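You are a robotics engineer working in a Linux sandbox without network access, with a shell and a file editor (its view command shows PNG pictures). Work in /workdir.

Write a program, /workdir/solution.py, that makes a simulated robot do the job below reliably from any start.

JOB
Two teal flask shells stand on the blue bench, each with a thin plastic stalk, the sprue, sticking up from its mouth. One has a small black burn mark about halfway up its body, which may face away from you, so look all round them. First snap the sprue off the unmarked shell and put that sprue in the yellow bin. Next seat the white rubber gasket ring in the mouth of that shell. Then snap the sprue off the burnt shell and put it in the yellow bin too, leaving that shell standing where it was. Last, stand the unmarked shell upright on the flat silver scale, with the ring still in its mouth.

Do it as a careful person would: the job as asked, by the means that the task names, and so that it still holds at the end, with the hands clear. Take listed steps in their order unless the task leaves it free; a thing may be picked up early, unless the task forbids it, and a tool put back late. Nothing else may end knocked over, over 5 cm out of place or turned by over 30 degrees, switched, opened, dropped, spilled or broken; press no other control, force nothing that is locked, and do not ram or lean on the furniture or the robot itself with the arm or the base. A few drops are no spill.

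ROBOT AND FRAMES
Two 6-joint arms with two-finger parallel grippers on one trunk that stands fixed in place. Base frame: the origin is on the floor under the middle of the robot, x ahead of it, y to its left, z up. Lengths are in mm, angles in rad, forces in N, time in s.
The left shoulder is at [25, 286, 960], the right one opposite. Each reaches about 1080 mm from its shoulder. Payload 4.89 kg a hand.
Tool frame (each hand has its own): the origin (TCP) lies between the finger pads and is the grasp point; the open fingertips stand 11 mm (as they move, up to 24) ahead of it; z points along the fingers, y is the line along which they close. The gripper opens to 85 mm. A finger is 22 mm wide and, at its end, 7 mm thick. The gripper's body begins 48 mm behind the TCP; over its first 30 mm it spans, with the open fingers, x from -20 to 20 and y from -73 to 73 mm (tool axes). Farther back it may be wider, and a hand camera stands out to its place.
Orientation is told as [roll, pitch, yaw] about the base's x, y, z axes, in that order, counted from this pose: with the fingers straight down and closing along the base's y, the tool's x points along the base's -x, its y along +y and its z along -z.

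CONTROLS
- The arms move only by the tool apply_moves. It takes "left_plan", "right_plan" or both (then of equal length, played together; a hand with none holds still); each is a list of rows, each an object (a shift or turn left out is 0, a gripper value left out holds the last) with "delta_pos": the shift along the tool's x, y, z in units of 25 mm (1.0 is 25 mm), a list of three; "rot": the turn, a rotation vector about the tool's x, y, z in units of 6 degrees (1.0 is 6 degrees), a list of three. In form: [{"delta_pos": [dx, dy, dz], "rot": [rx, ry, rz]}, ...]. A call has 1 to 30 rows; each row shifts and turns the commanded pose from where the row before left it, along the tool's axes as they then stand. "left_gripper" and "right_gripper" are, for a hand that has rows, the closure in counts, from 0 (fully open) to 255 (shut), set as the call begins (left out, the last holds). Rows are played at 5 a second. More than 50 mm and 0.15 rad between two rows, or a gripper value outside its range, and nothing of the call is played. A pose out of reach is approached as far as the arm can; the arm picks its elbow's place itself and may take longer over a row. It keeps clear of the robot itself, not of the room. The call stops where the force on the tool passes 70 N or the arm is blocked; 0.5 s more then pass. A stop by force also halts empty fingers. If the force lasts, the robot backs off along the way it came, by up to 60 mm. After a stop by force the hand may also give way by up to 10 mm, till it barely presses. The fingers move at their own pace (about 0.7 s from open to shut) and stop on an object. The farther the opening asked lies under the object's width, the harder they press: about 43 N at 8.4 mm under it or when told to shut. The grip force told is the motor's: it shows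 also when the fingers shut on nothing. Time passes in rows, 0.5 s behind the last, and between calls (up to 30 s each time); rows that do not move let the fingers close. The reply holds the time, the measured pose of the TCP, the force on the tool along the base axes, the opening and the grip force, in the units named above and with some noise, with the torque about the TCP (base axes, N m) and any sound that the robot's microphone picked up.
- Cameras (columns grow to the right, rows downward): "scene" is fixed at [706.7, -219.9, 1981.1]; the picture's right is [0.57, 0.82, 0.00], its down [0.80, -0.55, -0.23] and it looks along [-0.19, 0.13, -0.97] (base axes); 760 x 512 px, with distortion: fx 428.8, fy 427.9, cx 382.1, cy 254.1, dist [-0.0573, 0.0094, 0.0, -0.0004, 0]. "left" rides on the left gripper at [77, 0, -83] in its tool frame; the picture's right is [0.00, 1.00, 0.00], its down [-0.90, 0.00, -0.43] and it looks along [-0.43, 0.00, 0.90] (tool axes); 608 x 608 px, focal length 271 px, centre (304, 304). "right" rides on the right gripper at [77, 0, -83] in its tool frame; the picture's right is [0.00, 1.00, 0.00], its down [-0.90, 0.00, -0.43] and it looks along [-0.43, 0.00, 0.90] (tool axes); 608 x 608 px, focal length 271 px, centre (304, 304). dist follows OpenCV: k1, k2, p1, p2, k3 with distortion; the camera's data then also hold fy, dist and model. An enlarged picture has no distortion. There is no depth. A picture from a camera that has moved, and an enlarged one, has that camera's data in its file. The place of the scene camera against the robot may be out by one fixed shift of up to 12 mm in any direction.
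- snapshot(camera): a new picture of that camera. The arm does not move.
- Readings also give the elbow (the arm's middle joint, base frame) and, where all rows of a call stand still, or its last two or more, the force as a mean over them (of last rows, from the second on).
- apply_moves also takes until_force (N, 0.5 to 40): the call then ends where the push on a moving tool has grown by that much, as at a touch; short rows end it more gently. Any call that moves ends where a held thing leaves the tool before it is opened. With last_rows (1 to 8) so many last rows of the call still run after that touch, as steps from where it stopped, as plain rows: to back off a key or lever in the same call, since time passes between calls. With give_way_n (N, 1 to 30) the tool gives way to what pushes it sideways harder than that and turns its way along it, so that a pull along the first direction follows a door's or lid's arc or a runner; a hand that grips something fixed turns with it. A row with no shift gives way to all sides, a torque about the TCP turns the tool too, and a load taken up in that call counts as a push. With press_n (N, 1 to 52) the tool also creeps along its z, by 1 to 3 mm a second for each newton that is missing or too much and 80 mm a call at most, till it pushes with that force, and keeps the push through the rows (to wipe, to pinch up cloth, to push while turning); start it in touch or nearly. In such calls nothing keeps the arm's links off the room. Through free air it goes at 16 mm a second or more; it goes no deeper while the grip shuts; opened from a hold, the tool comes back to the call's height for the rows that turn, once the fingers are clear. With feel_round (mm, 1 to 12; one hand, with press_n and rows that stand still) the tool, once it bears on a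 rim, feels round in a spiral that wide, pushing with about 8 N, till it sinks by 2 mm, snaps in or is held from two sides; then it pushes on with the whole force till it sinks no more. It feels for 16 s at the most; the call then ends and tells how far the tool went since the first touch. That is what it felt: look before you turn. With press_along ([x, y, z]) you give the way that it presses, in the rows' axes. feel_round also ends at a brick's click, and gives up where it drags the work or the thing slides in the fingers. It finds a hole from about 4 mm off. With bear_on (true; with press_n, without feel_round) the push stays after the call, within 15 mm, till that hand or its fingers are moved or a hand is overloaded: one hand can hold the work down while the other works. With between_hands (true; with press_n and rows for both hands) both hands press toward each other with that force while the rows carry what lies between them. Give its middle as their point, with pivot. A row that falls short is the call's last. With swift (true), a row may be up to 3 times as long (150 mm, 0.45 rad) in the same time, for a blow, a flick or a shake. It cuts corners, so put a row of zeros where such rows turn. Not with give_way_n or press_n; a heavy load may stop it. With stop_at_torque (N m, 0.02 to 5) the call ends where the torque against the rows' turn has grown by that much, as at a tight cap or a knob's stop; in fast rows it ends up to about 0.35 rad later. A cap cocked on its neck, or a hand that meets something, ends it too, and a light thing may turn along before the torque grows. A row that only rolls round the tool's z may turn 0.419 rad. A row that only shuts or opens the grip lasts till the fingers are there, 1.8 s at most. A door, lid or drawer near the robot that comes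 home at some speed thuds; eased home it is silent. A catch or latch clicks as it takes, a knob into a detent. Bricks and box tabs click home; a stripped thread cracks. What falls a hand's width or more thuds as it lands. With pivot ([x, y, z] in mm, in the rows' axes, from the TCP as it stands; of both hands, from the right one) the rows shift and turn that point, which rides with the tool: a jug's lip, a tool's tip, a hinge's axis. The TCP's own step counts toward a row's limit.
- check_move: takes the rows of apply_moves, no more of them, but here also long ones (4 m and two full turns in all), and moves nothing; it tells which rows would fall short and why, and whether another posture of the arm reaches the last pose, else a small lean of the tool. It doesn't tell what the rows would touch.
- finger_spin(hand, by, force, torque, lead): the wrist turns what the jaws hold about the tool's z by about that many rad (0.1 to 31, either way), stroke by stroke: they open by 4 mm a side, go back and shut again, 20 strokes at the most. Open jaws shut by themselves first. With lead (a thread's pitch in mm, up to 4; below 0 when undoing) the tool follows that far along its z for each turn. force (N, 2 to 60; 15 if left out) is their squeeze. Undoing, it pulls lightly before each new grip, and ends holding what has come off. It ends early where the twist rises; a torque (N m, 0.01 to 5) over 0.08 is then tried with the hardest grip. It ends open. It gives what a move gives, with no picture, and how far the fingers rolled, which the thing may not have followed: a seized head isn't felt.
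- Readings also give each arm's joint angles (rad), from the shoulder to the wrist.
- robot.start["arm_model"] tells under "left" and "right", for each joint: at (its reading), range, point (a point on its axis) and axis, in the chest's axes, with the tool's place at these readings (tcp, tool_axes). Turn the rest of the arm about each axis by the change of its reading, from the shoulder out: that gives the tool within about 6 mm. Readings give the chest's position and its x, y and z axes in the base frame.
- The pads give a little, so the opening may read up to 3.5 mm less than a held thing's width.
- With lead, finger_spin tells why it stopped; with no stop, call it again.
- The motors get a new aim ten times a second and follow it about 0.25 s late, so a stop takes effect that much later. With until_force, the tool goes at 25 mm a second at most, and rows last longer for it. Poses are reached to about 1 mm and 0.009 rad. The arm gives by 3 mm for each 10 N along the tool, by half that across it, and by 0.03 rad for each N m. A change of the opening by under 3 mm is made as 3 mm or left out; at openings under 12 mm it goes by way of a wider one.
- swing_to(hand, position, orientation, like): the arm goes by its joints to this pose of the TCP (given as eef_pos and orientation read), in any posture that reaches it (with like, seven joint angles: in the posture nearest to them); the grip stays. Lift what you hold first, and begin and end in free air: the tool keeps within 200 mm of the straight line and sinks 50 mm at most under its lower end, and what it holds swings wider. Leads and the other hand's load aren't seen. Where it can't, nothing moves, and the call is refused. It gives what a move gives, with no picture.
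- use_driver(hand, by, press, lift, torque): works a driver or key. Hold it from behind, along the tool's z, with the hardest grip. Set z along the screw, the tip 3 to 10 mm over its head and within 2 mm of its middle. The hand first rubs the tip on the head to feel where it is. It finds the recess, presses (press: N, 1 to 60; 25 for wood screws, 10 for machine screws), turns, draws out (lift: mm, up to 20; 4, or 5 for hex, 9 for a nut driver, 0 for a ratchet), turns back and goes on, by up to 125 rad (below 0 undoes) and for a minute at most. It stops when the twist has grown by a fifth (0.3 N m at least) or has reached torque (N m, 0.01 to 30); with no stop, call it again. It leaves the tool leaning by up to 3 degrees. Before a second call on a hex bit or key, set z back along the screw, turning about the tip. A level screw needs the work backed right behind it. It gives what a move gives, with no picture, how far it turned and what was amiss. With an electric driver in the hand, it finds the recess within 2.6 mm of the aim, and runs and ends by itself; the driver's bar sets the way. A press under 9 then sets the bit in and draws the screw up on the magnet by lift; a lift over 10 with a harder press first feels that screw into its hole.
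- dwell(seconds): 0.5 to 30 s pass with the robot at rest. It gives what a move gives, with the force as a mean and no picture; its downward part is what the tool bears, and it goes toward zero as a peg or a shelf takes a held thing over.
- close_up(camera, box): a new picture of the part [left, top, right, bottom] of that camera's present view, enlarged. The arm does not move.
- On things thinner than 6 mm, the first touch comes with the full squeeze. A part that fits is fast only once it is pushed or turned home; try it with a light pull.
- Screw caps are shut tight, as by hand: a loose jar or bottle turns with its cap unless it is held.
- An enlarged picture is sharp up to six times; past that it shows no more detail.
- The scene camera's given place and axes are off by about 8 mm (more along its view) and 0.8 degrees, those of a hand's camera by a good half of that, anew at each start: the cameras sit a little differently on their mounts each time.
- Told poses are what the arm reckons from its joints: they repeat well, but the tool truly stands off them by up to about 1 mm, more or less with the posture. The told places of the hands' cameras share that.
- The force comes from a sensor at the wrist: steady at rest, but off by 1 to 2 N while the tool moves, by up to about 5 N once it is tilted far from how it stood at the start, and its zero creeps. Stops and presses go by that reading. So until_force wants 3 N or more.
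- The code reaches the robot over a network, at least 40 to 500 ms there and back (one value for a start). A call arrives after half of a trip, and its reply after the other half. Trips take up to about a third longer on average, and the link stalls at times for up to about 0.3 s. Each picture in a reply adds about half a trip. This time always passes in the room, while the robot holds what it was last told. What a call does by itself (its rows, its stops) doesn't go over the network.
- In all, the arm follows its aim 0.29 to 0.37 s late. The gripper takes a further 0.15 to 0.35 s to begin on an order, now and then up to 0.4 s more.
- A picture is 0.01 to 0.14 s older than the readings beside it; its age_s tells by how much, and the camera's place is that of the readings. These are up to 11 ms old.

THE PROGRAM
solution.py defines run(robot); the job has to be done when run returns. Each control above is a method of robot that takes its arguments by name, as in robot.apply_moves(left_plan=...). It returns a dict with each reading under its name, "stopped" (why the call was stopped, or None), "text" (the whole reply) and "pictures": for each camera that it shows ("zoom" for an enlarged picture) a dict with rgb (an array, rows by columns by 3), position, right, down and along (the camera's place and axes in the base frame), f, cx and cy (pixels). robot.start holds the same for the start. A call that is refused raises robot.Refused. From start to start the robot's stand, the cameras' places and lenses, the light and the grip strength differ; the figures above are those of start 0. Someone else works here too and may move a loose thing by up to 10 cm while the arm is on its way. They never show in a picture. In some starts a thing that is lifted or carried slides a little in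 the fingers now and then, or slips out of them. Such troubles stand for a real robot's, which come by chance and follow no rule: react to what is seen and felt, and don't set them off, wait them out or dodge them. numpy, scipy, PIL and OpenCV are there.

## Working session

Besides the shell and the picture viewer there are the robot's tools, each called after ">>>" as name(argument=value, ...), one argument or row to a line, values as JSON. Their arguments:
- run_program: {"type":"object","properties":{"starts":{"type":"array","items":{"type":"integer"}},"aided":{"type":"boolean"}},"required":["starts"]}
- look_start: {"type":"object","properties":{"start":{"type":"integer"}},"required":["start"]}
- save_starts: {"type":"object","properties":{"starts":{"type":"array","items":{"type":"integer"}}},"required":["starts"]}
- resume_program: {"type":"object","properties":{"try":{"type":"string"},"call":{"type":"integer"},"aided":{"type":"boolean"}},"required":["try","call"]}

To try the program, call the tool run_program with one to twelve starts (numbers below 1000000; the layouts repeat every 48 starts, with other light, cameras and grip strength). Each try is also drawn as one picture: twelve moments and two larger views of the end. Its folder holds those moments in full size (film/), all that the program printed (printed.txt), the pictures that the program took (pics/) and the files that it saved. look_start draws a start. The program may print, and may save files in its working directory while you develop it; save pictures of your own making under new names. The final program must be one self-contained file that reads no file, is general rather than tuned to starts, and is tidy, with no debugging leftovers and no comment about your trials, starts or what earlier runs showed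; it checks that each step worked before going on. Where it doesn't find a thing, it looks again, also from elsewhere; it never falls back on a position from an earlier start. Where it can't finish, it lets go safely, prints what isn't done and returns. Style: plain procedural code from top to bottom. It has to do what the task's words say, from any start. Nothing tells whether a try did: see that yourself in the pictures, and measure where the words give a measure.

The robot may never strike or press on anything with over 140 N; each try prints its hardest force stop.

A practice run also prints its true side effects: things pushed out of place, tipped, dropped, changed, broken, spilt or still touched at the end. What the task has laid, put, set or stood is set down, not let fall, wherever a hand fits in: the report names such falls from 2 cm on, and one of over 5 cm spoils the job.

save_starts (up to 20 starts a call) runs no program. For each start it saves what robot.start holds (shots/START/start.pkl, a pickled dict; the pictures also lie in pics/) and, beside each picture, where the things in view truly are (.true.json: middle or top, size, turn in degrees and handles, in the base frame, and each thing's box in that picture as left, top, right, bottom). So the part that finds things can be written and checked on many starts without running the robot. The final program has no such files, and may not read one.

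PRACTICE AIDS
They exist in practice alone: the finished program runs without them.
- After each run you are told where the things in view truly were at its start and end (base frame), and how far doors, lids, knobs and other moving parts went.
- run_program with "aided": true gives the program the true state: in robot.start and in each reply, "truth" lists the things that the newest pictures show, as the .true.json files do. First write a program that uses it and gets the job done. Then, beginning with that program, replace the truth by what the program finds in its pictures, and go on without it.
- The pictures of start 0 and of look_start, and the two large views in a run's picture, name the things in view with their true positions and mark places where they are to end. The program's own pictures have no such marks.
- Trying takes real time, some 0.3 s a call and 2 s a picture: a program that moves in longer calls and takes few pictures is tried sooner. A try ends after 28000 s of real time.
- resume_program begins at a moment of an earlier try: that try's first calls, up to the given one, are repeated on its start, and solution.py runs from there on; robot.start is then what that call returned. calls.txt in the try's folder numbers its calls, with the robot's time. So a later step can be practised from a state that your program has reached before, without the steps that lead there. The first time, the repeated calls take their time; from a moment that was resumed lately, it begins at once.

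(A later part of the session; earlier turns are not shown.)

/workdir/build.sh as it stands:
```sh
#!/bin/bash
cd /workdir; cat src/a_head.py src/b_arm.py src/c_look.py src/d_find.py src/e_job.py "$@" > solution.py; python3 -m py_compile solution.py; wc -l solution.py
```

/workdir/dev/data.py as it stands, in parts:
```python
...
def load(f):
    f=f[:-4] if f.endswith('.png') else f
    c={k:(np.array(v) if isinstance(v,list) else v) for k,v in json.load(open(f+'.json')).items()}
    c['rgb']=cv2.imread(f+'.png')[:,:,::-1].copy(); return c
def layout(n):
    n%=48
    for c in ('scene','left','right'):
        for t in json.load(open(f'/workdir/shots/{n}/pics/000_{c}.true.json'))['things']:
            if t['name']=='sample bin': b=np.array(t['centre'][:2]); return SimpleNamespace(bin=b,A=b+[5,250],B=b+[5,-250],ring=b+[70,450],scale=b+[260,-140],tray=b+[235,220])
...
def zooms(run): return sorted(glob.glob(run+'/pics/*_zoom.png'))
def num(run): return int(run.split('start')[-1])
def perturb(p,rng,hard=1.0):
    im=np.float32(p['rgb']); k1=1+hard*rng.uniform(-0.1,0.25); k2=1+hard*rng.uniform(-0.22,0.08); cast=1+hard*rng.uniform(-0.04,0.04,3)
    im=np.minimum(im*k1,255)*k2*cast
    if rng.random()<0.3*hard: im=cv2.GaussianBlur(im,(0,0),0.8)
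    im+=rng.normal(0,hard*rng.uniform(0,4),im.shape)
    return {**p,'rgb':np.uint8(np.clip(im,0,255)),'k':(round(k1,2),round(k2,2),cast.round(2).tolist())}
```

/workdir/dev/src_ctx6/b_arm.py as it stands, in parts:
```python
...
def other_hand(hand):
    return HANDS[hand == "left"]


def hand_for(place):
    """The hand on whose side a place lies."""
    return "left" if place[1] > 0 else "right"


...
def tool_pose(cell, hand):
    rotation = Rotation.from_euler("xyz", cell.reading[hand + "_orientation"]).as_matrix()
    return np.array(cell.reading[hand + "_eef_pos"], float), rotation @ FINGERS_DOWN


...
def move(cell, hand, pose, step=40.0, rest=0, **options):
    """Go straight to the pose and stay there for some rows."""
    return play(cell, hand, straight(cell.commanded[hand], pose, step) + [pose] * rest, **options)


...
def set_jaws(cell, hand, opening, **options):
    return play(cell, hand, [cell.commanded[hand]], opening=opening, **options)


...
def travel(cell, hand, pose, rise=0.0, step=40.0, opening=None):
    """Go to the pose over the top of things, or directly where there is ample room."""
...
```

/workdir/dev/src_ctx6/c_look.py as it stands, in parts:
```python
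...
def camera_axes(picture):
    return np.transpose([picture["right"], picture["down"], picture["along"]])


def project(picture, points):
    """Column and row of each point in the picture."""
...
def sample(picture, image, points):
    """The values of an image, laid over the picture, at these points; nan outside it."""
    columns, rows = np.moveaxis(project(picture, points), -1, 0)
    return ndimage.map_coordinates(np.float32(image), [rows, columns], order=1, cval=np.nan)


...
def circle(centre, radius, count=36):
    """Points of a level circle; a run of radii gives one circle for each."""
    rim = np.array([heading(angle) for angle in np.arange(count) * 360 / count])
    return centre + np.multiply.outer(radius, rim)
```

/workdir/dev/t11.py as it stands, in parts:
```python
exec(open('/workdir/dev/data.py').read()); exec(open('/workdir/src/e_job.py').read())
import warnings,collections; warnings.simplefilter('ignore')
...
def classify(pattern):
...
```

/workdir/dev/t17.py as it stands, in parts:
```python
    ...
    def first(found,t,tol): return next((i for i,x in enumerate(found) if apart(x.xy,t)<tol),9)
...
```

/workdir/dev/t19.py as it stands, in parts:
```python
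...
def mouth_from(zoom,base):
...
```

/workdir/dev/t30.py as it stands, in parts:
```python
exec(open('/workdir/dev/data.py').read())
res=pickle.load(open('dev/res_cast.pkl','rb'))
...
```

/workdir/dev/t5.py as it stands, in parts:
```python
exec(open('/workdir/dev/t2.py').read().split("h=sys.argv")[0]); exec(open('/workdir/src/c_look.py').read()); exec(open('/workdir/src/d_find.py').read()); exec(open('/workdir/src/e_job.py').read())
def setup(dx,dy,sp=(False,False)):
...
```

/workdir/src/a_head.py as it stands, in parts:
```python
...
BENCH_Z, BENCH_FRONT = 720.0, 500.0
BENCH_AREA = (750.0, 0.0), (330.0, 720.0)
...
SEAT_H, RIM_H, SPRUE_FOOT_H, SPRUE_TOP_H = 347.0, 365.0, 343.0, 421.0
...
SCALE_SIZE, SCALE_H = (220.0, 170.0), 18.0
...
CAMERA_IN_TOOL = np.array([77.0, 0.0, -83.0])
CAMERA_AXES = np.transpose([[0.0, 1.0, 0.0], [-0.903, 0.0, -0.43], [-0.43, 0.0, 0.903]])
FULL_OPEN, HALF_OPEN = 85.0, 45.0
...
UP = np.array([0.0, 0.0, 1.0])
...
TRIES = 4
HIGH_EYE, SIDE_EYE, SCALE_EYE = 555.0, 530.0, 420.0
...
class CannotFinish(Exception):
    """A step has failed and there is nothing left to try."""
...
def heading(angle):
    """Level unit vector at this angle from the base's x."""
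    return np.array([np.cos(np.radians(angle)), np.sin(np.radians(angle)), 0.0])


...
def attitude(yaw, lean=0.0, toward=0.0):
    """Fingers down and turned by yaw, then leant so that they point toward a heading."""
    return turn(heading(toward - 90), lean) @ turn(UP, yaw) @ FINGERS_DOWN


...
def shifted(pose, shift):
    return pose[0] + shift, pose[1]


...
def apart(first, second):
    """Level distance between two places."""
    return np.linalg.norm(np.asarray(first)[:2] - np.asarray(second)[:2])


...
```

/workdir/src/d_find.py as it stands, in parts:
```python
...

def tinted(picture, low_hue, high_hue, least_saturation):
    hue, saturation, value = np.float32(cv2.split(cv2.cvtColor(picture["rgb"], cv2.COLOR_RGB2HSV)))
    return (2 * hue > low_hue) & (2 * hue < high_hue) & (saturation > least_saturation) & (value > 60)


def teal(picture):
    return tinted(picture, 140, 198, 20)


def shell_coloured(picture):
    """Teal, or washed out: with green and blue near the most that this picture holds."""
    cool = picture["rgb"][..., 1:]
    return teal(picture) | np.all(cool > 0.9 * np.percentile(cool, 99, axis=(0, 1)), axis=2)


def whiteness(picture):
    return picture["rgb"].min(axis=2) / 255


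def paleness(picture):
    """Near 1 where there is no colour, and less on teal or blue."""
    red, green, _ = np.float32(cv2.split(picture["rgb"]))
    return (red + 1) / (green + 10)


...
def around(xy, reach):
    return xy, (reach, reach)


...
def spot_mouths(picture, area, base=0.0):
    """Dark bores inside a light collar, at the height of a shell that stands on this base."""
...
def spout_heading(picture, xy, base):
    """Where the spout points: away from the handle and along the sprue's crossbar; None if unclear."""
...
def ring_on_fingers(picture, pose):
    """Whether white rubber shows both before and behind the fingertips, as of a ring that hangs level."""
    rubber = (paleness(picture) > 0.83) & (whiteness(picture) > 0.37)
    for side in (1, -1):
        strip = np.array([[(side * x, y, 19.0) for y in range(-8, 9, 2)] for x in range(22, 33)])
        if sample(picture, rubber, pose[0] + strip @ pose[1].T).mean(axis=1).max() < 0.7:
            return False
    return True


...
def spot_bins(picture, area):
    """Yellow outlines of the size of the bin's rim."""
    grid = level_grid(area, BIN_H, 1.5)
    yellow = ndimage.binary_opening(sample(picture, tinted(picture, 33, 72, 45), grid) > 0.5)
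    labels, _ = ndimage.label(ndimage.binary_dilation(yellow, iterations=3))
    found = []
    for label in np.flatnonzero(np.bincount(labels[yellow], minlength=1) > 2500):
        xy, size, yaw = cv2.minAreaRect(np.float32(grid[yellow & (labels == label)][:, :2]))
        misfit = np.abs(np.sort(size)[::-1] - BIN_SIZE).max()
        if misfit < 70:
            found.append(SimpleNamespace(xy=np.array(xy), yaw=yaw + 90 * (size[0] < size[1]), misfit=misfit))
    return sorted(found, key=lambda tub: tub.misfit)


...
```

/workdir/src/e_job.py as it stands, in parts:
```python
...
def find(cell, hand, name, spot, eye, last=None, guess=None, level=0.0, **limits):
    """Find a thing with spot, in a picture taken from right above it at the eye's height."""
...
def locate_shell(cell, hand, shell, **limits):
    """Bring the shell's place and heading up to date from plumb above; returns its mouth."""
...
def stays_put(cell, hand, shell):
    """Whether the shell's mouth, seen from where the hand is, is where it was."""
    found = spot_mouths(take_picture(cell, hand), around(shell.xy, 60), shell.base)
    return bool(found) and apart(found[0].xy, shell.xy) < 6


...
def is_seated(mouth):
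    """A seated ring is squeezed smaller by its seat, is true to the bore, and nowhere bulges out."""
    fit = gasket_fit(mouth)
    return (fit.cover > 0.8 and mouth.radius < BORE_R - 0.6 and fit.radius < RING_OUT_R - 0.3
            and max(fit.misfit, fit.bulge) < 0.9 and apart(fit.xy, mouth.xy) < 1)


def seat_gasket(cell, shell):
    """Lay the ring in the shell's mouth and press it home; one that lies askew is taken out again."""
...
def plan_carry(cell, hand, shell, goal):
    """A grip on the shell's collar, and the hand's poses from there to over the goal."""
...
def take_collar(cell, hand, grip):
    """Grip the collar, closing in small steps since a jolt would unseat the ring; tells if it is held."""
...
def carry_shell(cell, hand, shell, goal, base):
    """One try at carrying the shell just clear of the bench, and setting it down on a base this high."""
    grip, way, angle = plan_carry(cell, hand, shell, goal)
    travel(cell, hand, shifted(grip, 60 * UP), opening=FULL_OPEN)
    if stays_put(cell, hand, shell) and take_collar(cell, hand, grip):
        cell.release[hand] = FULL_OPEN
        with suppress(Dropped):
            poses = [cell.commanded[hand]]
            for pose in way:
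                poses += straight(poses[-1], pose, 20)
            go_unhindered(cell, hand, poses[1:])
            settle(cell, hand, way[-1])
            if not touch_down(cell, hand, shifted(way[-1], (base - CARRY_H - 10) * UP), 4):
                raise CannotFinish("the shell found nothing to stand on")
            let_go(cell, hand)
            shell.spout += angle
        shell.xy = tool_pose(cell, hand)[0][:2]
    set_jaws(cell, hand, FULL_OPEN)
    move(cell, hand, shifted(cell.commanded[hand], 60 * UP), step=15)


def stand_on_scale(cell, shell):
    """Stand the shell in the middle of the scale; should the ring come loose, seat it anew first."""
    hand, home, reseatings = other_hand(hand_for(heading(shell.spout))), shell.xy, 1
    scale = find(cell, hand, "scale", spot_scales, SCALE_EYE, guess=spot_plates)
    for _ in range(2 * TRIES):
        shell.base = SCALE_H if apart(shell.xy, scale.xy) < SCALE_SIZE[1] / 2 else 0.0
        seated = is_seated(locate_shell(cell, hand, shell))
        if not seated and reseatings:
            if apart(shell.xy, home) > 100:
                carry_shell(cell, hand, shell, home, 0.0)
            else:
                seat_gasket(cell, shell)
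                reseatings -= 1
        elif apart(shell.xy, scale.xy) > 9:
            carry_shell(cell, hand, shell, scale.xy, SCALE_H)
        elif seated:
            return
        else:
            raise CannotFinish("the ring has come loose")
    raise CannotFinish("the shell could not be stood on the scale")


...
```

View /workdir/dev/v.png

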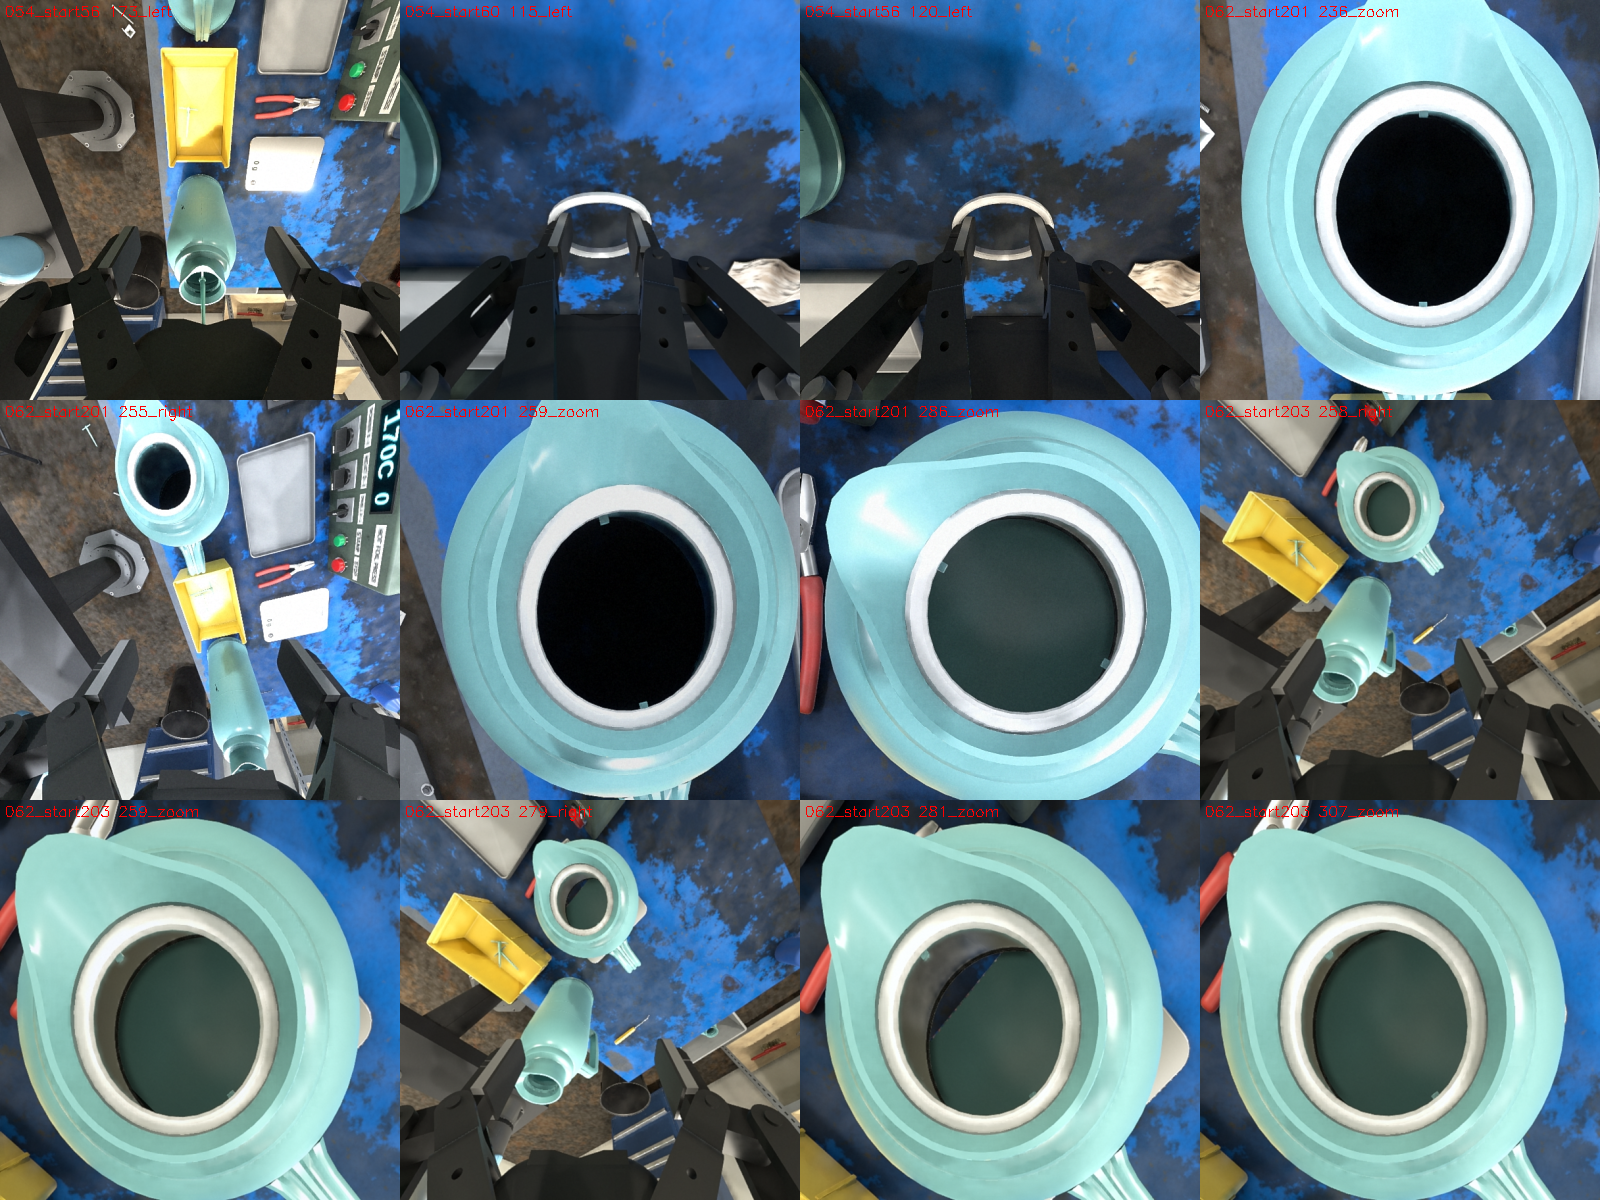

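```bash
cd /workdir; cat > dev/t31.py <<'EOF'
__name__='x'
exec(open('/workdir/dev/t19.py').read())
def calib(run):
    zs=zooms(run)[:2]; a,b=[mouth_from(load(f),0) for f in zs]
    return np.r_[(a.xy-b.xy)/2,208*(1-54/(a.radius+b.radius))]@attitude(-90)
data=[]
for run in sorted(sum([glob.glob('runs/'+p) for p in ('030*','036*','05[0124]*','062*')],[])):
    try: e=calib(run)
    except Exception as x: continue
    for j in sorted(glob.glob(run+'/pics/*_left.json')):
        if '/000' in j: continue
        c=json.load(open(j)); R=camera_axes(c)@CAMERA_AXES.T; tcp=np.array(c['position'])-R@CAMERA_IN_TOOL; h=tcp[2]-BENCH_Z
        if R[2,2]>-0.995 or min(abs(h-58),abs(h-SEAT_H-60))>4: continue
        p=load(j[:-5]); p['position']=p['position']-R@e
        row=[]
        for side in (1,-1):
            strip=tcp+np.array([[(side*x,y,19.0) for y in range(-8,9,2)] for x in range(22,33)])@R.T
            W=np.percentile(sample(p,whiteness(p),strip),25,axis=1); P=np.percentile(sample(p,paleness(p),strip),25,axis=1)
            k=(np.minimum(P-0.83,W-0.37)).argmax(); row+=[P[k],W[k],22+k]
        data.append((j[5:-5],h,ring_on_fingers(p,(tcp,R)),row,p['position'],tcp,R))
pickle.dump(data,open('dev/res_fing.pkl','wb'))
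data.sort(key=lambda d:min(d[3][0]-0.83,d[3][1]-0.37,d[3][3]-0.83,d[3][4]-0.37))
print(len(data))
for d in data[:26]: print(d[0],round(d[1]),d[2],np.round(d[3],2))
a=np.array([d[3] for d in data if d[2]]); print(np.percentile(a,[0,5,50,95,100],axis=0))
EOF
python3 dev/t31.py
```

```text
126
054_start57/pics/119_left 56 False [ 0.98  0.78 26.    0.84  0.2  23.  ]
062_start204/pics/122_left 56 True [ 0.86  0.83 23.    0.88  0.9  27.  ]
062_start204/pics/130_left 407 True [ 0.86  0.89 22.    0.87  0.87 27.  ]
030_start30/pics/235_left 58 True [ 0.89  0.49 22.    0.94  0.6  28.  ]
030_start30/pics/212_left 58 True [ 0.9   0.51 22.    0.95  0.6  28.  ]
030_start30/pics/188_left 58 True [ 0.91  0.6  22.    0.95  0.68 29.  ]
052_start54/pics/121_left 57 True [ 0.91  0.91 23.    0.91  0.79 29.  ]
052_start54/pics/132_left 407 True [ 0.92  0.93 22.    0.93  0.96 29.  ]
054_start64/pics/118_left 57 True [ 0.92  0.85 23.    0.92  0.61 25.  ]
050_start40/pics/129_left 407 True [ 0.93  0.86 23.    0.92  0.73 29.  ]
062_start205/pics/129_left 406 True [ 0.92  0.82 27.    0.93  0.83 27.  ]
030_start30/pics/141_left 58 True [ 0.92  0.59 22.    0.94  0.59 29.  ]
062_start207/pics/117_left 57 True [ 0.92  0.9  26.    0.95  0.95 27.  ]
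062_start205/pics/121_left 57 True [ 0.93  0.71 24.    0.93  0.8  28.  ]
050_start40/pics/121_left 57 True [ 0.94  0.94 22.    0.93  0.76 29.  ]
054_start64/pics/127_left 406 True [ 0.93  0.82 23.    0.93  0.81 26.  ]
030_start30/pics/116_left 59 True [ 0.93  0.65 22.    0.95  0.6  28.  ]
030_start30/pics/163_left 58 True [ 0.93  0.65 22.    0.95  0.72 29.  ]
036_start34/pics/129_left 407 True [ 0.94  0.95 22.    0.93  0.94 26.  ]
030_start20/pics/110_left 58 True [ 0.95  0.98 24.    0.93  0.88 27.  ]
052_start51/pics/123_left 56 True [ 0.95  0.97 22.    0.94  0.82 28.  ]
030_start26/pics/117_left 58 True [ 0.94  0.76 23.    0.95  0.74 29.  ]
036_start34/pics/120_left 57 True [ 0.94  0.81 22.    0.94  0.86 26.  ]
036_start38/pics/131_left 406 True [ 0.94  0.95 24.    1.    0.59 28.  ]
030_start26/pics/124_left 407 True [ 0.94  0.9  23.    0.95  0.94 28.  ]
036_start36/pics/119_left 55 True [ 0.95  0.89 26.    0.95  0.79 26.  ]
[[ 0.86  0.49 22.    0.87  0.52 22.  ]
 [ 0.92  0.6  22.    0.93  0.59 22.2 ]
 [ 0.97  0.87 24.    0.97  0.75 26.  ]
 [ 1.01  1.   28.    1.02  0.96 29.  ]
 [ 1.03  1.   31.    1.07  1.   29.  ]]
```

```bash
cd /workdir; grep -E "ring_on_fingers|take_ring|put_ring" runs/054_start57/log.txt | cut -c1-140; grep measure_mouth runs/054_start57/log.txt | head -2; cat > dev/t32.py <<'EOF'
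exec(open('/workdir/dev/data.py').read())
data=pickle.load(open('dev/res_fing.pkl','rb')); ims=[]
for d in data:
    if any(k in d[0] for k in ('054_start57','054_start60','054_start56','062_start204')):
        p=load('runs/'+d[0]); p['position']=d[4]; tcp,R=d[5],d[6]; im=cv2.resize(p['rgb'][250:450,204:404,::-1],None,fx=2,fy=2,interpolation=cv2.INTER_CUBIC)
        for side in (1,-1):
            strip=tcp+np.array([[(side*x,y,19.0) for y in (-8,8)] for x in (22,32)])@R.T
            for u,v in project(p,strip).reshape(-1,2): cv2.circle(im,(int((u-204)*2),int((v-250)*2)),2,(0,0,255),-1)
        cv2.putText(im,d[0],(0,14),0,0.5,(0,255,255)); ims.append(im)
cv2.imwrite('dev/v.png',np.vstack([np.hstack(ims[0::2]),np.hstack(ims[1::2])]))
EOF
python3 dev/t32.py
```

```text
 189.5 c95 take_ring(left ([700.6, 351.0, 743.0],M) 39.00) -> None
 189.5 c96 ring_on_fingers(pic ([700.1, 350.8, 776.7],M)) -> True
 204.3 c106 ring_on_fingers(pic ([636.2, 151.1, 1126.8],M)) -> True
   7.9 c5 measure_mouth(left [641.6, 152.6] 0.00) -> {xy=[641.8, 151.0] radius=27.09 dark=0.26}
  17.8 c10 measure_mouth(left [629.4, 150.6] 0.00) -> {xy=[629.8, 150.3] radius=27.12 dark=0.26}
```

View /workdir/dev/v.png

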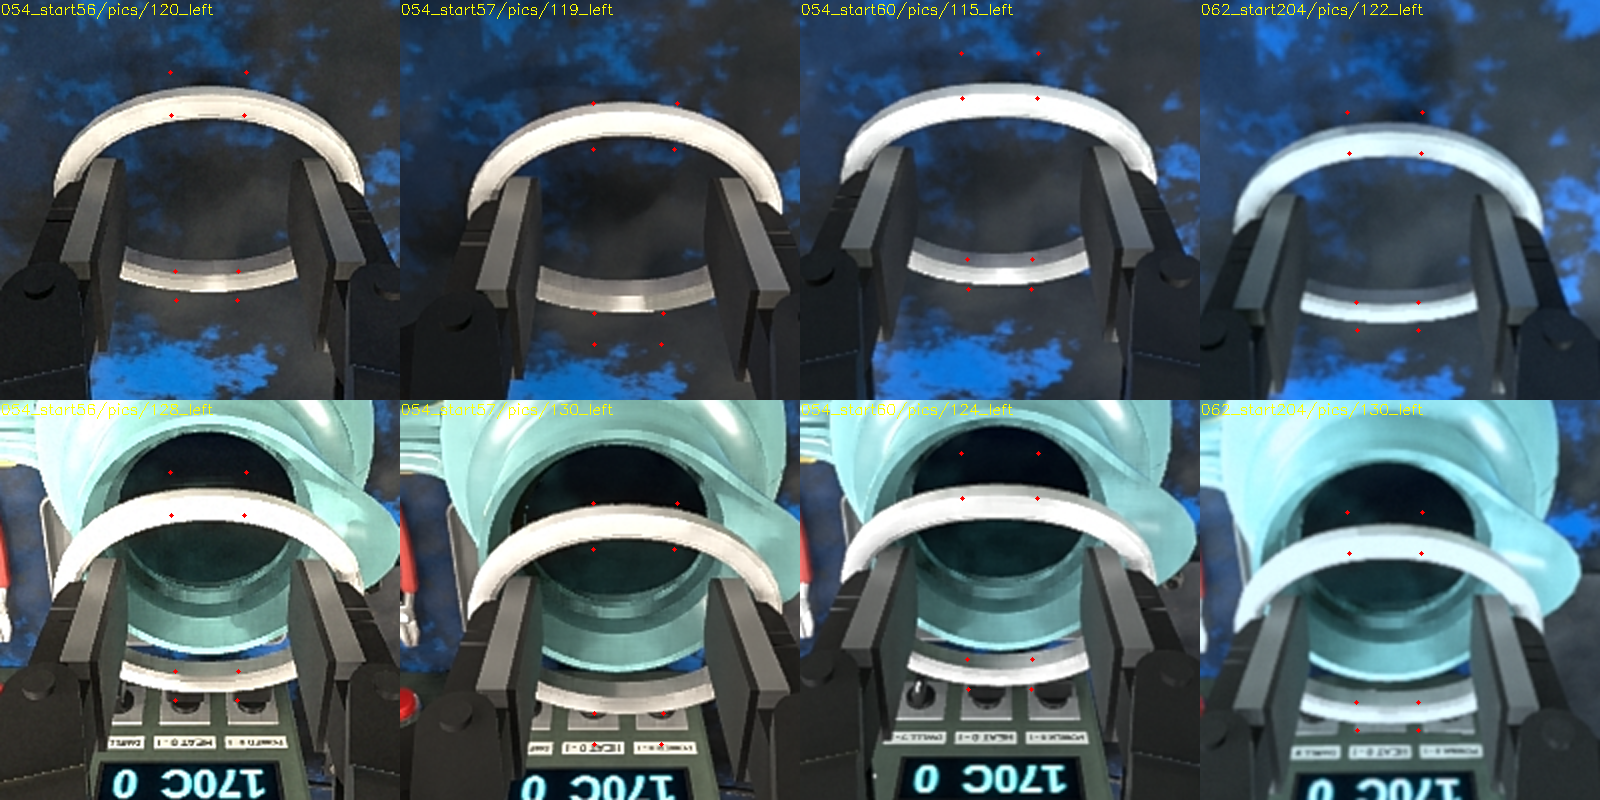

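```bash
cd /workdir; python3 - <<'EOF'
p='src/d_find.py'; s=open(p).read()
def rep(a,b):
    global s
    assert s.count(a)==1,a
    s=s.replace(a,b)
rep('''def tinted(picture, low_hue, high_hue, least_saturation):
    hue, saturation, value = np.float32(cv2.split(cv2.cvtColor(picture["rgb"], cv2.COLOR_RGB2HSV)))
    return (2 * hue > low_hue) & (2 * hue < high_hue) & (saturation > least_saturation) & (value > 60)


def teal(picture):
    return tinted(picture, 140, 198, 20)


def shell_coloured(picture):
    """Teal, or washed out: with green and blue near the most that this picture holds."""
    cool = picture["rgb"][..., 1:]
    return teal(picture) | np.all(cool > 0.9 * np.percentile(cool, 99, axis=(0, 1)), axis=2)
''','''def tinted(picture, low_hue, high_hue, least_saturation=20, least_value=60):
    hue, saturation, value = np.float32(cv2.split(cv2.cvtColor(picture["rgb"], cv2.COLOR_RGB2HSV)))
    return (2 * hue > low_hue) & (2 * hue < high_hue) & (saturation > least_saturation) & (value > least_value)


def teal(picture):
    return tinted(picture, 140, 198)


def shell_coloured(picture):
    """Teal to green, or washed out: with green and blue near the most that this picture holds."""
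    cool = picture["rgb"][..., 1:]
    return tinted(picture, 75, 198) | np.all(cool > 0.9 * np.percentile(cool, 99, axis=(0, 1)), axis=2)
''')
rep("(paleness(picture) > 0.83) & (whiteness(picture) > 0.37)","(paleness(picture) > 0.76) & (whiteness(picture) > 0.35)")
rep("for x in range(22, 33)])","for x in range(17, 37)])")
open(p,'w').write(s)
EOF
cat > dev/t33.py <<'EOF'
import sys; sys.argv=['x']
exec(open('/workdir/dev/t11.py').read().split("if __name__")[0])
cv2.setNumThreads(1)
CASTS=[(0,0),(0.08,0),(-0.08,0),(0,0.05),(0,-0.05)]
def cast(p,k): return {**p,'rgb':np.uint8(np.clip(p['rgb']*np.array([1+k[0],1+k[1],1-k[0]]),0,255))}
_t=tinted
def one(a):
    global tinted
    f,xy=a; p=load(f); out=[]
    for sat,val in VAR:
        tinted=lambda pic,lo,hi,s=20,v=60: _t(pic,lo,hi,sat,val)
        row=[]
        for k in CASTS+[None]:
            q=cast(p,k) if k else {**p,'rgb':np.uint8(p['rgb']*0.75)}
            r=spot_bins(q,around(xy,335)); row.append((apart(r[0].xy,xy) if r else 99,r[0].misfit if r else 99,len(r)))
        out.append(row)
    return out
VAR=[(45,60),(45,110),(45,140),(70,110),(70,140),(90,120)]
items=classify(['062*','054*','052*'])['bin']
with Pool(2) as P: a=np.array(P.map(one,items))
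print(a.shape)
for i,v in enumerate(VAR):
    print(v,'bad',(a[:,i,:,0]>20).sum(0),'extra',(a[:,i,:,2]>1).sum(0),'mis95',np.percentile(a[:,i,:,1],95,axis=0).round(),'mismax',a[:,i,:,1].max(0).round())
EOF
python3 dev/t33.py
```

```text
(128, 6, 6, 3)
(45, 60) bad [ 1 11  0  1  0  0] extra [25 65 30 49  0 11] mis95 [ 9. 35. 11.  9.  9.  9.] mismax [26. 65. 16. 15. 27. 26.]
(45, 110) bad [0 7 0 0 0 0] extra [ 0 40  0  8  0  0] mis95 [ 9. 32. 10.  9.  7.  6.] mismax [25. 70. 16. 14. 28.  8.]
(45, 140) bad [0 8 0 0 0 0] extra [ 0 38  0  0  0  0] mis95 [ 6. 32. 10.  7.  6.  7.] mismax [ 8. 70. 16. 10.  8. 23.]
(70, 110) bad [0 0 0 0 0 0] extra [0 3 0 7 0 0] mis95 [ 7. 11. 10.  8.  6.  6.] mismax [ 9. 31. 16. 10.  9.  7.]
(70, 140) bad [0 0 0 0 0 0] extra [0 3 0 0 0 0] mis95 [ 6.  8. 10.  7.  6.  9.] mismax [ 8. 11. 16. 10.  8. 23.]
(90, 120) bad [0 0 0 0 0 0] extra [0 0 0 0 0 0] mis95 [ 7.  7. 10.  8.  8.  8.] mismax [10. 15. 16. 10. 10. 10.]
```

```bash
cd /workdir; python3 - <<'EOF'
p='src/d_find.py'; s=open(p).read()
a="tinted(picture, 33, 72, 45)"; assert s.count(a)==1
s=s.replace(a,"tinted(picture, 33, 72, 80, 120)"); open(p,'w').write(s)
p='src/e_job.py'; s=open(p).read()
def rep(a,b):
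    global s
    assert s.count(a)==1,a
    s=s.replace(a,b)
rep('''    """One try at carrying the shell just clear of the bench, and setting it down on a base this high."""
    grip, way, angle = plan_carry(cell, hand, shell, goal)
    travel(cell, hand, shifted(grip, 60 * UP), opening=FULL_OPEN)
    if stays_put(cell, hand, shell) and take_collar(cell, hand, grip):
        cell.release[hand] = FULL_OPEN
        with suppress(Dropped):
''','''    """One try at carrying the shell just clear of the bench, and setting it down on a base this high.

    Tells whether the shell slipped out of the hand.
    """
    grip, way, angle = plan_carry(cell, hand, shell, goal)
    travel(cell, hand, shifted(grip, 60 * UP), opening=FULL_OPEN)
    slipped = False
    if stays_put(cell, hand, shell) and take_collar(cell, hand, grip):
        cell.release[hand] = FULL_OPEN
        try:
''')
rep('''            shell.spout += angle
        shell.xy = tool_pose(cell, hand)[0][:2]
    set_jaws(cell, hand, FULL_OPEN)
    move(cell, hand, shifted(cell.commanded[hand], 60 * UP), step=15)
''','''            shell.spout += angle
        except Dropped:
            slipped = True
        shell.xy = tool_pose(cell, hand)[0][:2]
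    set_jaws(cell, hand, FULL_OPEN)
    move(cell, hand, shifted(cell.commanded[hand], 60 * UP), step=15)
    return slipped
''')
old=s[s.index('def stand_on_scale'):s.index('    raise CannotFinish("the shell could not be stood on the scale")')]
rep(old,'''def stand_on_scale(cell, shell):
    """Stand the shell in the middle of the scale; a ring that is loose, or was jolted, is seated anew first."""
    hand, home, reseatings, jolted = other_hand(hand_for(heading(shell.spout))), shell.xy, 2, False
    scale = find(cell, hand, "scale", spot_scales, SCALE_EYE, guess=spot_plates)
    for _ in range(4 * TRIES):
        shell.base = SCALE_H if apart(shell.xy, scale.xy) < SCALE_SIZE[1] / 2 else 0.0
        seated = is_seated(locate_shell(cell, hand, shell))
        at_home = apart(shell.xy, home) < 100
        if at_home and (jolted or (not seated and reseatings)):
            with suppress(CannotFinish):
                seat_gasket(cell, shell)
            reseatings, jolted = reseatings - (not jolted), False
        elif not seated and reseatings:
            jolted = carry_shell(cell, hand, shell, home, 0.0)
        elif apart(shell.xy, scale.xy) > 9:
            jolted = carry_shell(cell, hand, shell, scale.xy, SCALE_H)
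        elif seated:
            return
        else:
            raise CannotFinish("the ring has come loose")
''')
open(p,'w').write(s)
EOF
cat > dev/t34.py <<'EOF'
import sys; sys.argv=['x']
exec(open('/workdir/dev/t11.py').read().split("if __name__")[0])
cv2.setNumThreads(1)
CASTS=[(0,0),(0.08,0),(-0.08,0),(0,0.05),(0,-0.05),'p1','p2','bright']
def cast(p,k):
    if k=='bright': return {**p,'rgb':np.uint8(np.clip(p['rgb']*1.3,0,255))}
    if isinstance(k,str): return perturb(p,np.random.default_rng(int(p['rgb'][:9,:9].sum())+int(k[1])))
    return {**p,'rgb':np.uint8(np.clip(p['rgb']*np.array([1+k[0],1+k[1],1-k[0]]),0,255))}
def t_bin(p,xy,area):
    r=spot_bins(p,area); return (apart(r[0].xy,xy),r[0].misfit) if r else (99,99)
def t_top(p,xy,base):
    f=spot_mouths(p,around(xy,144),base)
    if not f: return (99,999,0)
    s=spout_heading(p,f[0].xy,base)
    return (apart(f[0].xy,xy),999 if s is None else s,len(f))
def t_fingers(p,pos,pose): return (ring_on_fingers({**p,'position':pos},pose),)
def one(a):
    kind,it=a; p=load(it[0]); fn=globals()['t_'+kind.split('_')[0]]
    return it[0],np.array([fn(cast(p,k),*it[1:]) for k in CASTS],float)
items=classify(['062*','054*']); items['bin']=[(f,xy,around(xy,335)) for f,xy in items['bin']]
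items['fingers']=[('runs/'+d[0],d[4],(d[5],d[6])) for d in pickle.load(open('dev/res_fing.pkl','rb'))]
S,H=pickle.load(open('/workdir/dev/res_scale3.pkl','rb'))
items['bin_scene']=[(f,layout(n).bin,BENCH_AREA) for n,f in S.items() if 'runs' in f]
for run in glob.glob('runs/062*')+glob.glob('runs/054*'):
    L=layout(num(run))
    for j in sorted(glob.glob(run+'/pics/*t.json')):
        if 'true' in j or '/000' in j: continue
        c=json.load(open(j)); pos=np.array(c['position'])
        for xy,b in ((L.A,0),(L.B,0),(L.scale,18)):
            if abs(pos[2]-720-555-b)<6 and apart(pos,xy)<25: items['top'].append((j[:-5],xy,b))
        if 'left' in j and apart(pos,L.bin)<200 and 950<pos[2]<1100: items['bin_hover'].append((j[:-5],L.bin,around(L.bin,260)))
print({k:len(v) for k,v in items.items()})
for kind in ('fingers','bin','bin_hover','bin_scene','top'):
    with Pool(2) as P: r=P.map(one,[(kind,it) for it in items[kind]])
    a=np.array([x[1] for x in r]); print(kind,len(a),flush=True)
    if kind=='fingers': print((a[:,:,0]<1).sum(0))
    elif kind=='top': print('lost',(a[:,:,0]>35).sum(0),'spout off',(np.abs(a[:,:,1]-a[:,:1,1])>4).sum(0),'none',(a[:,:,1]==999).sum(0),'extra',(a[:,:,2]>1).sum(0))
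    else: print('bad',(a[:,:,0]>(70 if 'scene' in kind else 20)).sum(0),'err95',np.percentile(a[:,:,0],95,axis=0).round())
EOF
python3 dev/t34.py
```

```text
{'mouth': 246, 'burn': 192, 'bin': 96, 'litter': 96, 'ring': 25, 'ringnear': 50, 'ringzoom': 25, 'scale': 23, 'fingers': 126, 'bin_scene': 59, 'top': 247, 'bin_hover': 48}
fingers 126
[0 0 0 0 0 0 0 0]
bin 96
bad [0 0 0 0 0 0 0 0] err95 [ 9. 10.  9.  9. 10. 10. 10.  9.]
bin_hover 48
bad [0 0 4 2 0 0 1 2] err95 [ 9.  8. 99. 13. 10. 11. 11. 10.]
bin_scene 59
bad [0 0 1 0 0 0 0 1] err95 [29. 29. 32. 29. 29. 31. 29. 32.]
top 247
lost [0 0 0 0 0 0 0 0] spout off [0 0 8 0 4 2 2 4] none [1 1 9 1 5 3 3 5] extra [ 0  0  8 32  0  3  5  2]
```

```bash
cd /workdir; python3 - <<'EOF'
p='src/e_job.py'; s=open(p).read()
def rep(a,b):
    global s
    assert s.count(a)==1,a
    s=s.replace(a,b)
rep("shell.xy, 2, False","shell.xy, 3, False")
rep('''        at_home = apart(shell.xy, home) < 100
        if at_home and (jolted or (not seated and reseatings)):
            with suppress(CannotFinish):
                seat_gasket(cell, shell)
            reseatings, jolted = reseatings - (not jolted), False
        elif not seated and reseatings:
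''','''        if reseatings and (jolted or not seated) and apart(shell.xy, home) < 100:
            with suppress(CannotFinish):
                seat_gasket(cell, shell)
            reseatings, jolted = reseatings - 1, False
        elif reseatings and not seated:
''')
open(p,'w').write(s)
EOF
sed -n '/^def carry_shell/,/^# ------.*the job/p' src/e_job.py; ./build.sh dev/trace.py
```

```text
def carry_shell(cell, hand, shell, goal, base):
    """One try at carrying the shell just clear of the bench, and setting it down on a base this high.

    Tells whether the shell slipped out of the hand.
    """
    grip, way, angle = plan_carry(cell, hand, shell, goal)
    travel(cell, hand, shifted(grip, 60 * UP), opening=FULL_OPEN)
    slipped = False
    if stays_put(cell, hand, shell) and take_collar(cell, hand, grip):
        cell.release[hand] = FULL_OPEN
        try:
            poses = [cell.commanded[hand]]
            for pose in way:
                poses += straight(poses[-1], pose, 20)
            go_unhindered(cell, hand, poses[1:])
            settle(cell, hand, way[-1])
            if not touch_down(cell, hand, shifted(way[-1], (base - CARRY_H - 10) * UP), 4):
                raise CannotFinish("the shell found nothing to stand on")
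            let_go(cell, hand)
            shell.spout += angle
        except Dropped:
            slipped = True
        shell.xy = tool_pose(cell, hand)[0][:2]
    set_jaws(cell, hand, FULL_OPEN)
    move(cell, hand, shifted(cell.commanded[hand], 60 * UP), step=15)
    return slipped


def stand_on_scale(cell, shell):
    """Stand the shell in the middle of the scale; a ring that is loose, or was jolted, is seated anew first."""
    hand, home, reseatings, jolted = other_hand(hand_for(heading(shell.spout))), shell.xy, 3, False
    scale = find(cell, hand, "scale", spot_scales, SCALE_EYE, guess=spot_plates)
    for _ in range(4 * TRIES):
        shell.base = SCALE_H if apart(shell.xy, scale.xy) < SCALE_SIZE[1] / 2 else 0.0
        seated = is_seated(locate_shell(cell, hand, shell))
        if reseatings and (jolted or not seated) and apart(shell.xy, home) < 100:
            with suppress(CannotFinish):
                seat_gasket(cell, shell)
            reseatings, jolted = reseatings - 1, False
        elif reseatings and not seated:
            jolted = carry_shell(cell, hand, shell, home, 0.0)
        elif apart(shell.xy, scale.xy) > 9:
            jolted = carry_shell(cell, hand, shell, scale.xy, SCALE_H)
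        elif seated:
            return
        else:
            raise CannotFinish("the ring has come loose")
    raise CannotFinish("the shell could not be stood on the scale")


# ---------------------------------------------------------------- the job
1381 solution.py
```

>>> run_program(
  starts=[209,201,60,46],
)

```text
start 209: the program ran to its end; ended at 601 s after 299 calls; force stops 0; side effects: none; picture: runs/063_start209/film.png
truly, at the start (base frame, mm): untrimmed flask shell middle [635.0, 176.0, 903.0], turned -90.0 degrees; sprue middle [635.0, 200.0, 1102.0], turned -90.0 degrees; sample bin middle [630.0, -50.0, 782.0], turned 0.0 degrees; gasket ring middle [700.0, 400.0, 723.0]; shell top [635.0, 200.0, 1067.0], turned -90.0 degrees; flask shell with a black burn mark middle [635.0, -324.0, 903.0], turned -90.0 degrees; sprue middle [635.0, -300.0, 1102.0], turned -90.0 degrees; bench scale middle [890.0, -190.0, 729.0], turned -90.0 degrees
truly, at the end (base frame, mm): untrimmed flask shell middle [636.0, 180.0, 903.0], turned -93.0 degrees; sprue middle [596.0, -64.0, 727.0], turned 171.0 degrees; sample bin middle [630.0, -50.0, 782.0], turned 0.0 degrees; gasket ring middle [645.0, 242.0, 723.0]; shell top [637.0, 204.0, 1067.0], turned -93.0 degrees; flask shell with a black burn mark middle [635.0, -324.0, 903.0], turned -90.0 degrees; sprue middle [635.0, -300.0, 1102.0], turned -90.0 degrees; bench scale middle [890.0, -190.0, 729.0], turned -90.0 degrees
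truly, parts that move: power switch of the foil press turns from 0 (shut) to 90 (open) degrees: 90 at the start, 90 to 90 on the way, 90 at the end; air valve of the foil press turns from 90 (shut) to 0 (open) degrees: 0 at the start, 0 to 0 on the way, 0 at the end; bench scale tare button slides from 0 (shut) to 2 (open) mm: -0 at the start, -0 to -0 on the way, -0 at the end; stamp button of the foil press slides from 0 (shut) to 6 (open) mm: -0 at the start, -0 to -0 on the way, -0 at the end; dwell switch of the foil press turns from 0 (shut) to 90 (open) degrees: 0 at the start, 0 to 0 on the way, 0 at the end; stop button of the foil press slides from 0 (shut) to 6 (open) mm: -0 at the start, -0 to -0 on the way, -0 at the end; heat switch of the foil press turns from 0 (shut) to 90 (open) degrees: 90 at the start, 90 to 90 on the way, 90 at the end; heated die of the foil press slides from 0 (shut) to 56 (open) mm: -0 at the start, -0 to -0 on the way, -0 at the end
Stopped because the ring was not found: the ring is not seated; the burnt shell's sprue is not in the bin; the unmarked shell is not on the scale.
t 600.9 {'snap_sprue': 1, 'pick_up_ring': 4, 'take_ring': 6, 'put_ring_down': 5, 'carry_shell': 0, 'find_bin': 2, 'find': 21}

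start 201: the program ran to its end; ended at 502 s after 236 calls; force stops 0; side effects: none; picture: runs/063_start201/film.png
truly, at the start (base frame, mm): untrimmed flask shell middle [635.0, 126.0, 903.0], turned -90.0 degrees; sprue middle [635.0, 150.0, 1102.0], turned -90.0 degrees; sample bin middle [630.0, -100.0, 782.0], turned 0.0 degrees; gasket ring middle [700.0, 350.0, 723.0]; shell top [635.0, 150.0, 1067.0], turned -90.0 degrees; flask shell with a black burn mark middle [635.0, -374.0, 903.0], turned -90.0 degrees; sprue middle [635.0, -350.0, 1102.0], turned -90.0 degrees; bench scale middle [890.0, -240.0, 729.0], turned -90.0 degrees
truly, at the end (base frame, mm): untrimmed flask shell middle [884.0, -266.0, 921.0], turned -105.0 degrees; sprue middle [606.0, -118.0, 727.0], turned -180.0 degrees; sample bin middle [630.0, -100.0, 782.0], turned 0.0 degrees; gasket ring middle [891.0, -243.0, 1089.0]; shell top [891.0, -242.0, 1085.0], turned -105.0 degrees; flask shell with a black burn mark middle [634.0, -375.0, 903.0], turned -90.0 degrees; sprue middle [600.0, -70.0, 727.0], turned 104.0 degrees; bench scale middle [890.0, -240.0, 729.0], turned -90.0 degrees
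truly, parts that move: power switch of the foil press turns from 0 (shut) to 90 (open) degrees: 90 at the start, 90 to 90 on the way, 90 at the end; air valve of the foil press turns from 90 (shut) to 0 (open) degrees: 0 at the start, 0 to 0 on the way, 0 at the end; bench scale tare button slides from 0 (shut) to 2 (open) mm: -0 at the start, -0 to -0 on the way, -0 at the end; stamp button of the foil press slides from 0 (shut) to 6 (open) mm: -0 at the start, -0 to -0 on the way, -0 at the end; dwell switch of the foil press turns from 0 (shut) to 90 (open) degrees: 0 at the start, 0 to 0 on the way, 0 at the end; stop button of the foil press slides from 0 (shut) to 6 (open) mm: -0 at the start, -0 to -0 on the way, -0 at the end; heat switch of the foil press turns from 0 (shut) to 90 (open) degrees: 90 at the start, 90 to 90 on the way, 90 at the end
The job is done.
t 501.7 {'find': 18}

start 60: the program ran to its end; ended at 423 s after 214 calls; force stops 0; side effects: none; picture: runs/063_start60/film.png
truly, at the start (base frame, mm): untrimmed flask shell middle [635.0, 176.0, 903.0], turned -90.0 degrees; sprue middle [635.0, 200.0, 1102.0], turned -90.0 degrees; sample bin middle [630.0, -50.0, 782.0], turned 0.0 degrees; gasket ring middle [700.0, 400.0, 723.0]; shell top [635.0, 200.0, 1067.0], turned -90.0 degrees; flask shell with a black burn mark middle [635.0, -324.0, 903.0], turned -90.0 degrees; sprue middle [635.0, -300.0, 1102.0], turned -90.0 degrees; bench scale middle [890.0, -190.0, 729.0], turned -90.0 degrees
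truly, at the end (base frame, mm): untrimmed flask shell middle [886.0, -211.0, 921.0], turned -105.0 degrees; sprue middle [584.0, -67.0, 727.0], turned 159.0 degrees; sample bin middle [630.0, -50.0, 782.0], turned 0.0 degrees; gasket ring middle [892.0, -188.0, 1089.0]; shell top [892.0, -188.0, 1085.0], turned -105.0 degrees; flask shell with a black burn mark middle [635.0, -324.0, 903.0], turned -90.0 degrees; sprue middle [605.0, -51.0, 733.0], turned 140.0 degrees; bench scale middle [890.0, -190.0, 729.0], turned -90.0 degrees
truly, parts that move: power switch of the foil press turns from 0 (shut) to 90 (open) degrees: 90 at the start, 90 to 90 on the way, 90 at the end; air valve of the foil press turns from 90 (shut) to 0 (open) degrees: 0 at the start, 0 to 0 on the way, 0 at the end; bench scale tare button slides from 0 (shut) to 2 (open) mm: -0 at the start, -0 to -0 on the way, -0 at the end; stamp button of the foil press slides from 0 (shut) to 6 (open) mm: -0 at the start, -0 to -0 on the way, -0 at the end; dwell switch of the foil press turns from 0 (shut) to 90 (open) degrees: 0 at the start, 0 to 0 on the way, 0 at the end; stop button of the foil press slides from 0 (shut) to 6 (open) mm: -0 at the start, -0 to -0 on the way, -0 at the end; heat switch of the foil press turns from 0 (shut) to 90 (open) degrees: 90 at the start, 90 to 90 on the way, 90 at the end
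The job is done.
t 422.7 {}

start 46: the program ran to its end; ended at 403 s after 213 calls; force stops 0; side effects: none; picture: runs/063_start46/film.png
truly, at the start (base frame, mm): untrimmed flask shell middle [635.0, 126.0, 903.0], turned -90.0 degrees; sprue middle [635.0, 150.0, 1102.0], turned -90.0 degrees; sample bin middle [630.0, -100.0, 782.0], turned 0.0 degrees; gasket ring middle [700.0, 350.0, 723.0]; shell top [635.0, 150.0, 1067.0], turned -90.0 degrees; flask shell with a black burn mark middle [635.0, -374.0, 903.0], turned -90.0 degrees; sprue middle [635.0, -350.0, 1102.0], turned -90.0 degrees; bench scale middle [890.0, -240.0, 729.0], turned -90.0 degrees
truly, at the end (base frame, mm): untrimmed flask shell middle [882.0, -261.0, 921.0], turned -105.0 degrees; sprue middle [606.0, -123.0, 727.0], turned -175.0 degrees; sample bin middle [630.0, -100.0, 782.0], turned 0.0 degrees; gasket ring middle [888.0, -237.0, 1089.0]; shell top [888.0, -237.0, 1085.0], turned -105.0 degrees; flask shell with a black burn mark middle [634.0, -373.0, 903.0], turned -90.0 degrees; sprue middle [603.0, -80.0, 727.0], turned 93.0 degrees; bench scale middle [890.0, -240.0, 729.0], turned -90.0 degrees
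truly, parts that move: power switch of the foil press turns from 0 (shut) to 90 (open) degrees: 90 at the start, 90 to 90 on the way, 90 at the end; air valve of the foil press turns from 90 (shut) to 0 (open) degrees: 0 at the start, 0 to 0 on the way, 0 at the end; bench scale tare button slides from 0 (shut) to 2 (open) mm: -0 at the start, -0 to -0 on the way, -0 at the end; stamp button of the foil press slides from 0 (shut) to 6 (open) mm: -0 at the start, -0 to -0 on the way, -0 at the end; dwell switch of the foil press turns from 0 (shut) to 90 (open) degrees: 0 at the start, 0 to 0 on the way, 0 at the end; stop button of the foil press slides from 0 (shut) to 6 (open) mm: -0 at the start, -0 to -0 on the way, -0 at the end; heat switch of the foil press turns from 0 (shut) to 90 (open) degrees: 90 at the start, 90 to 90 on the way, 90 at the end
The job is done.
t 403.4 {}
```

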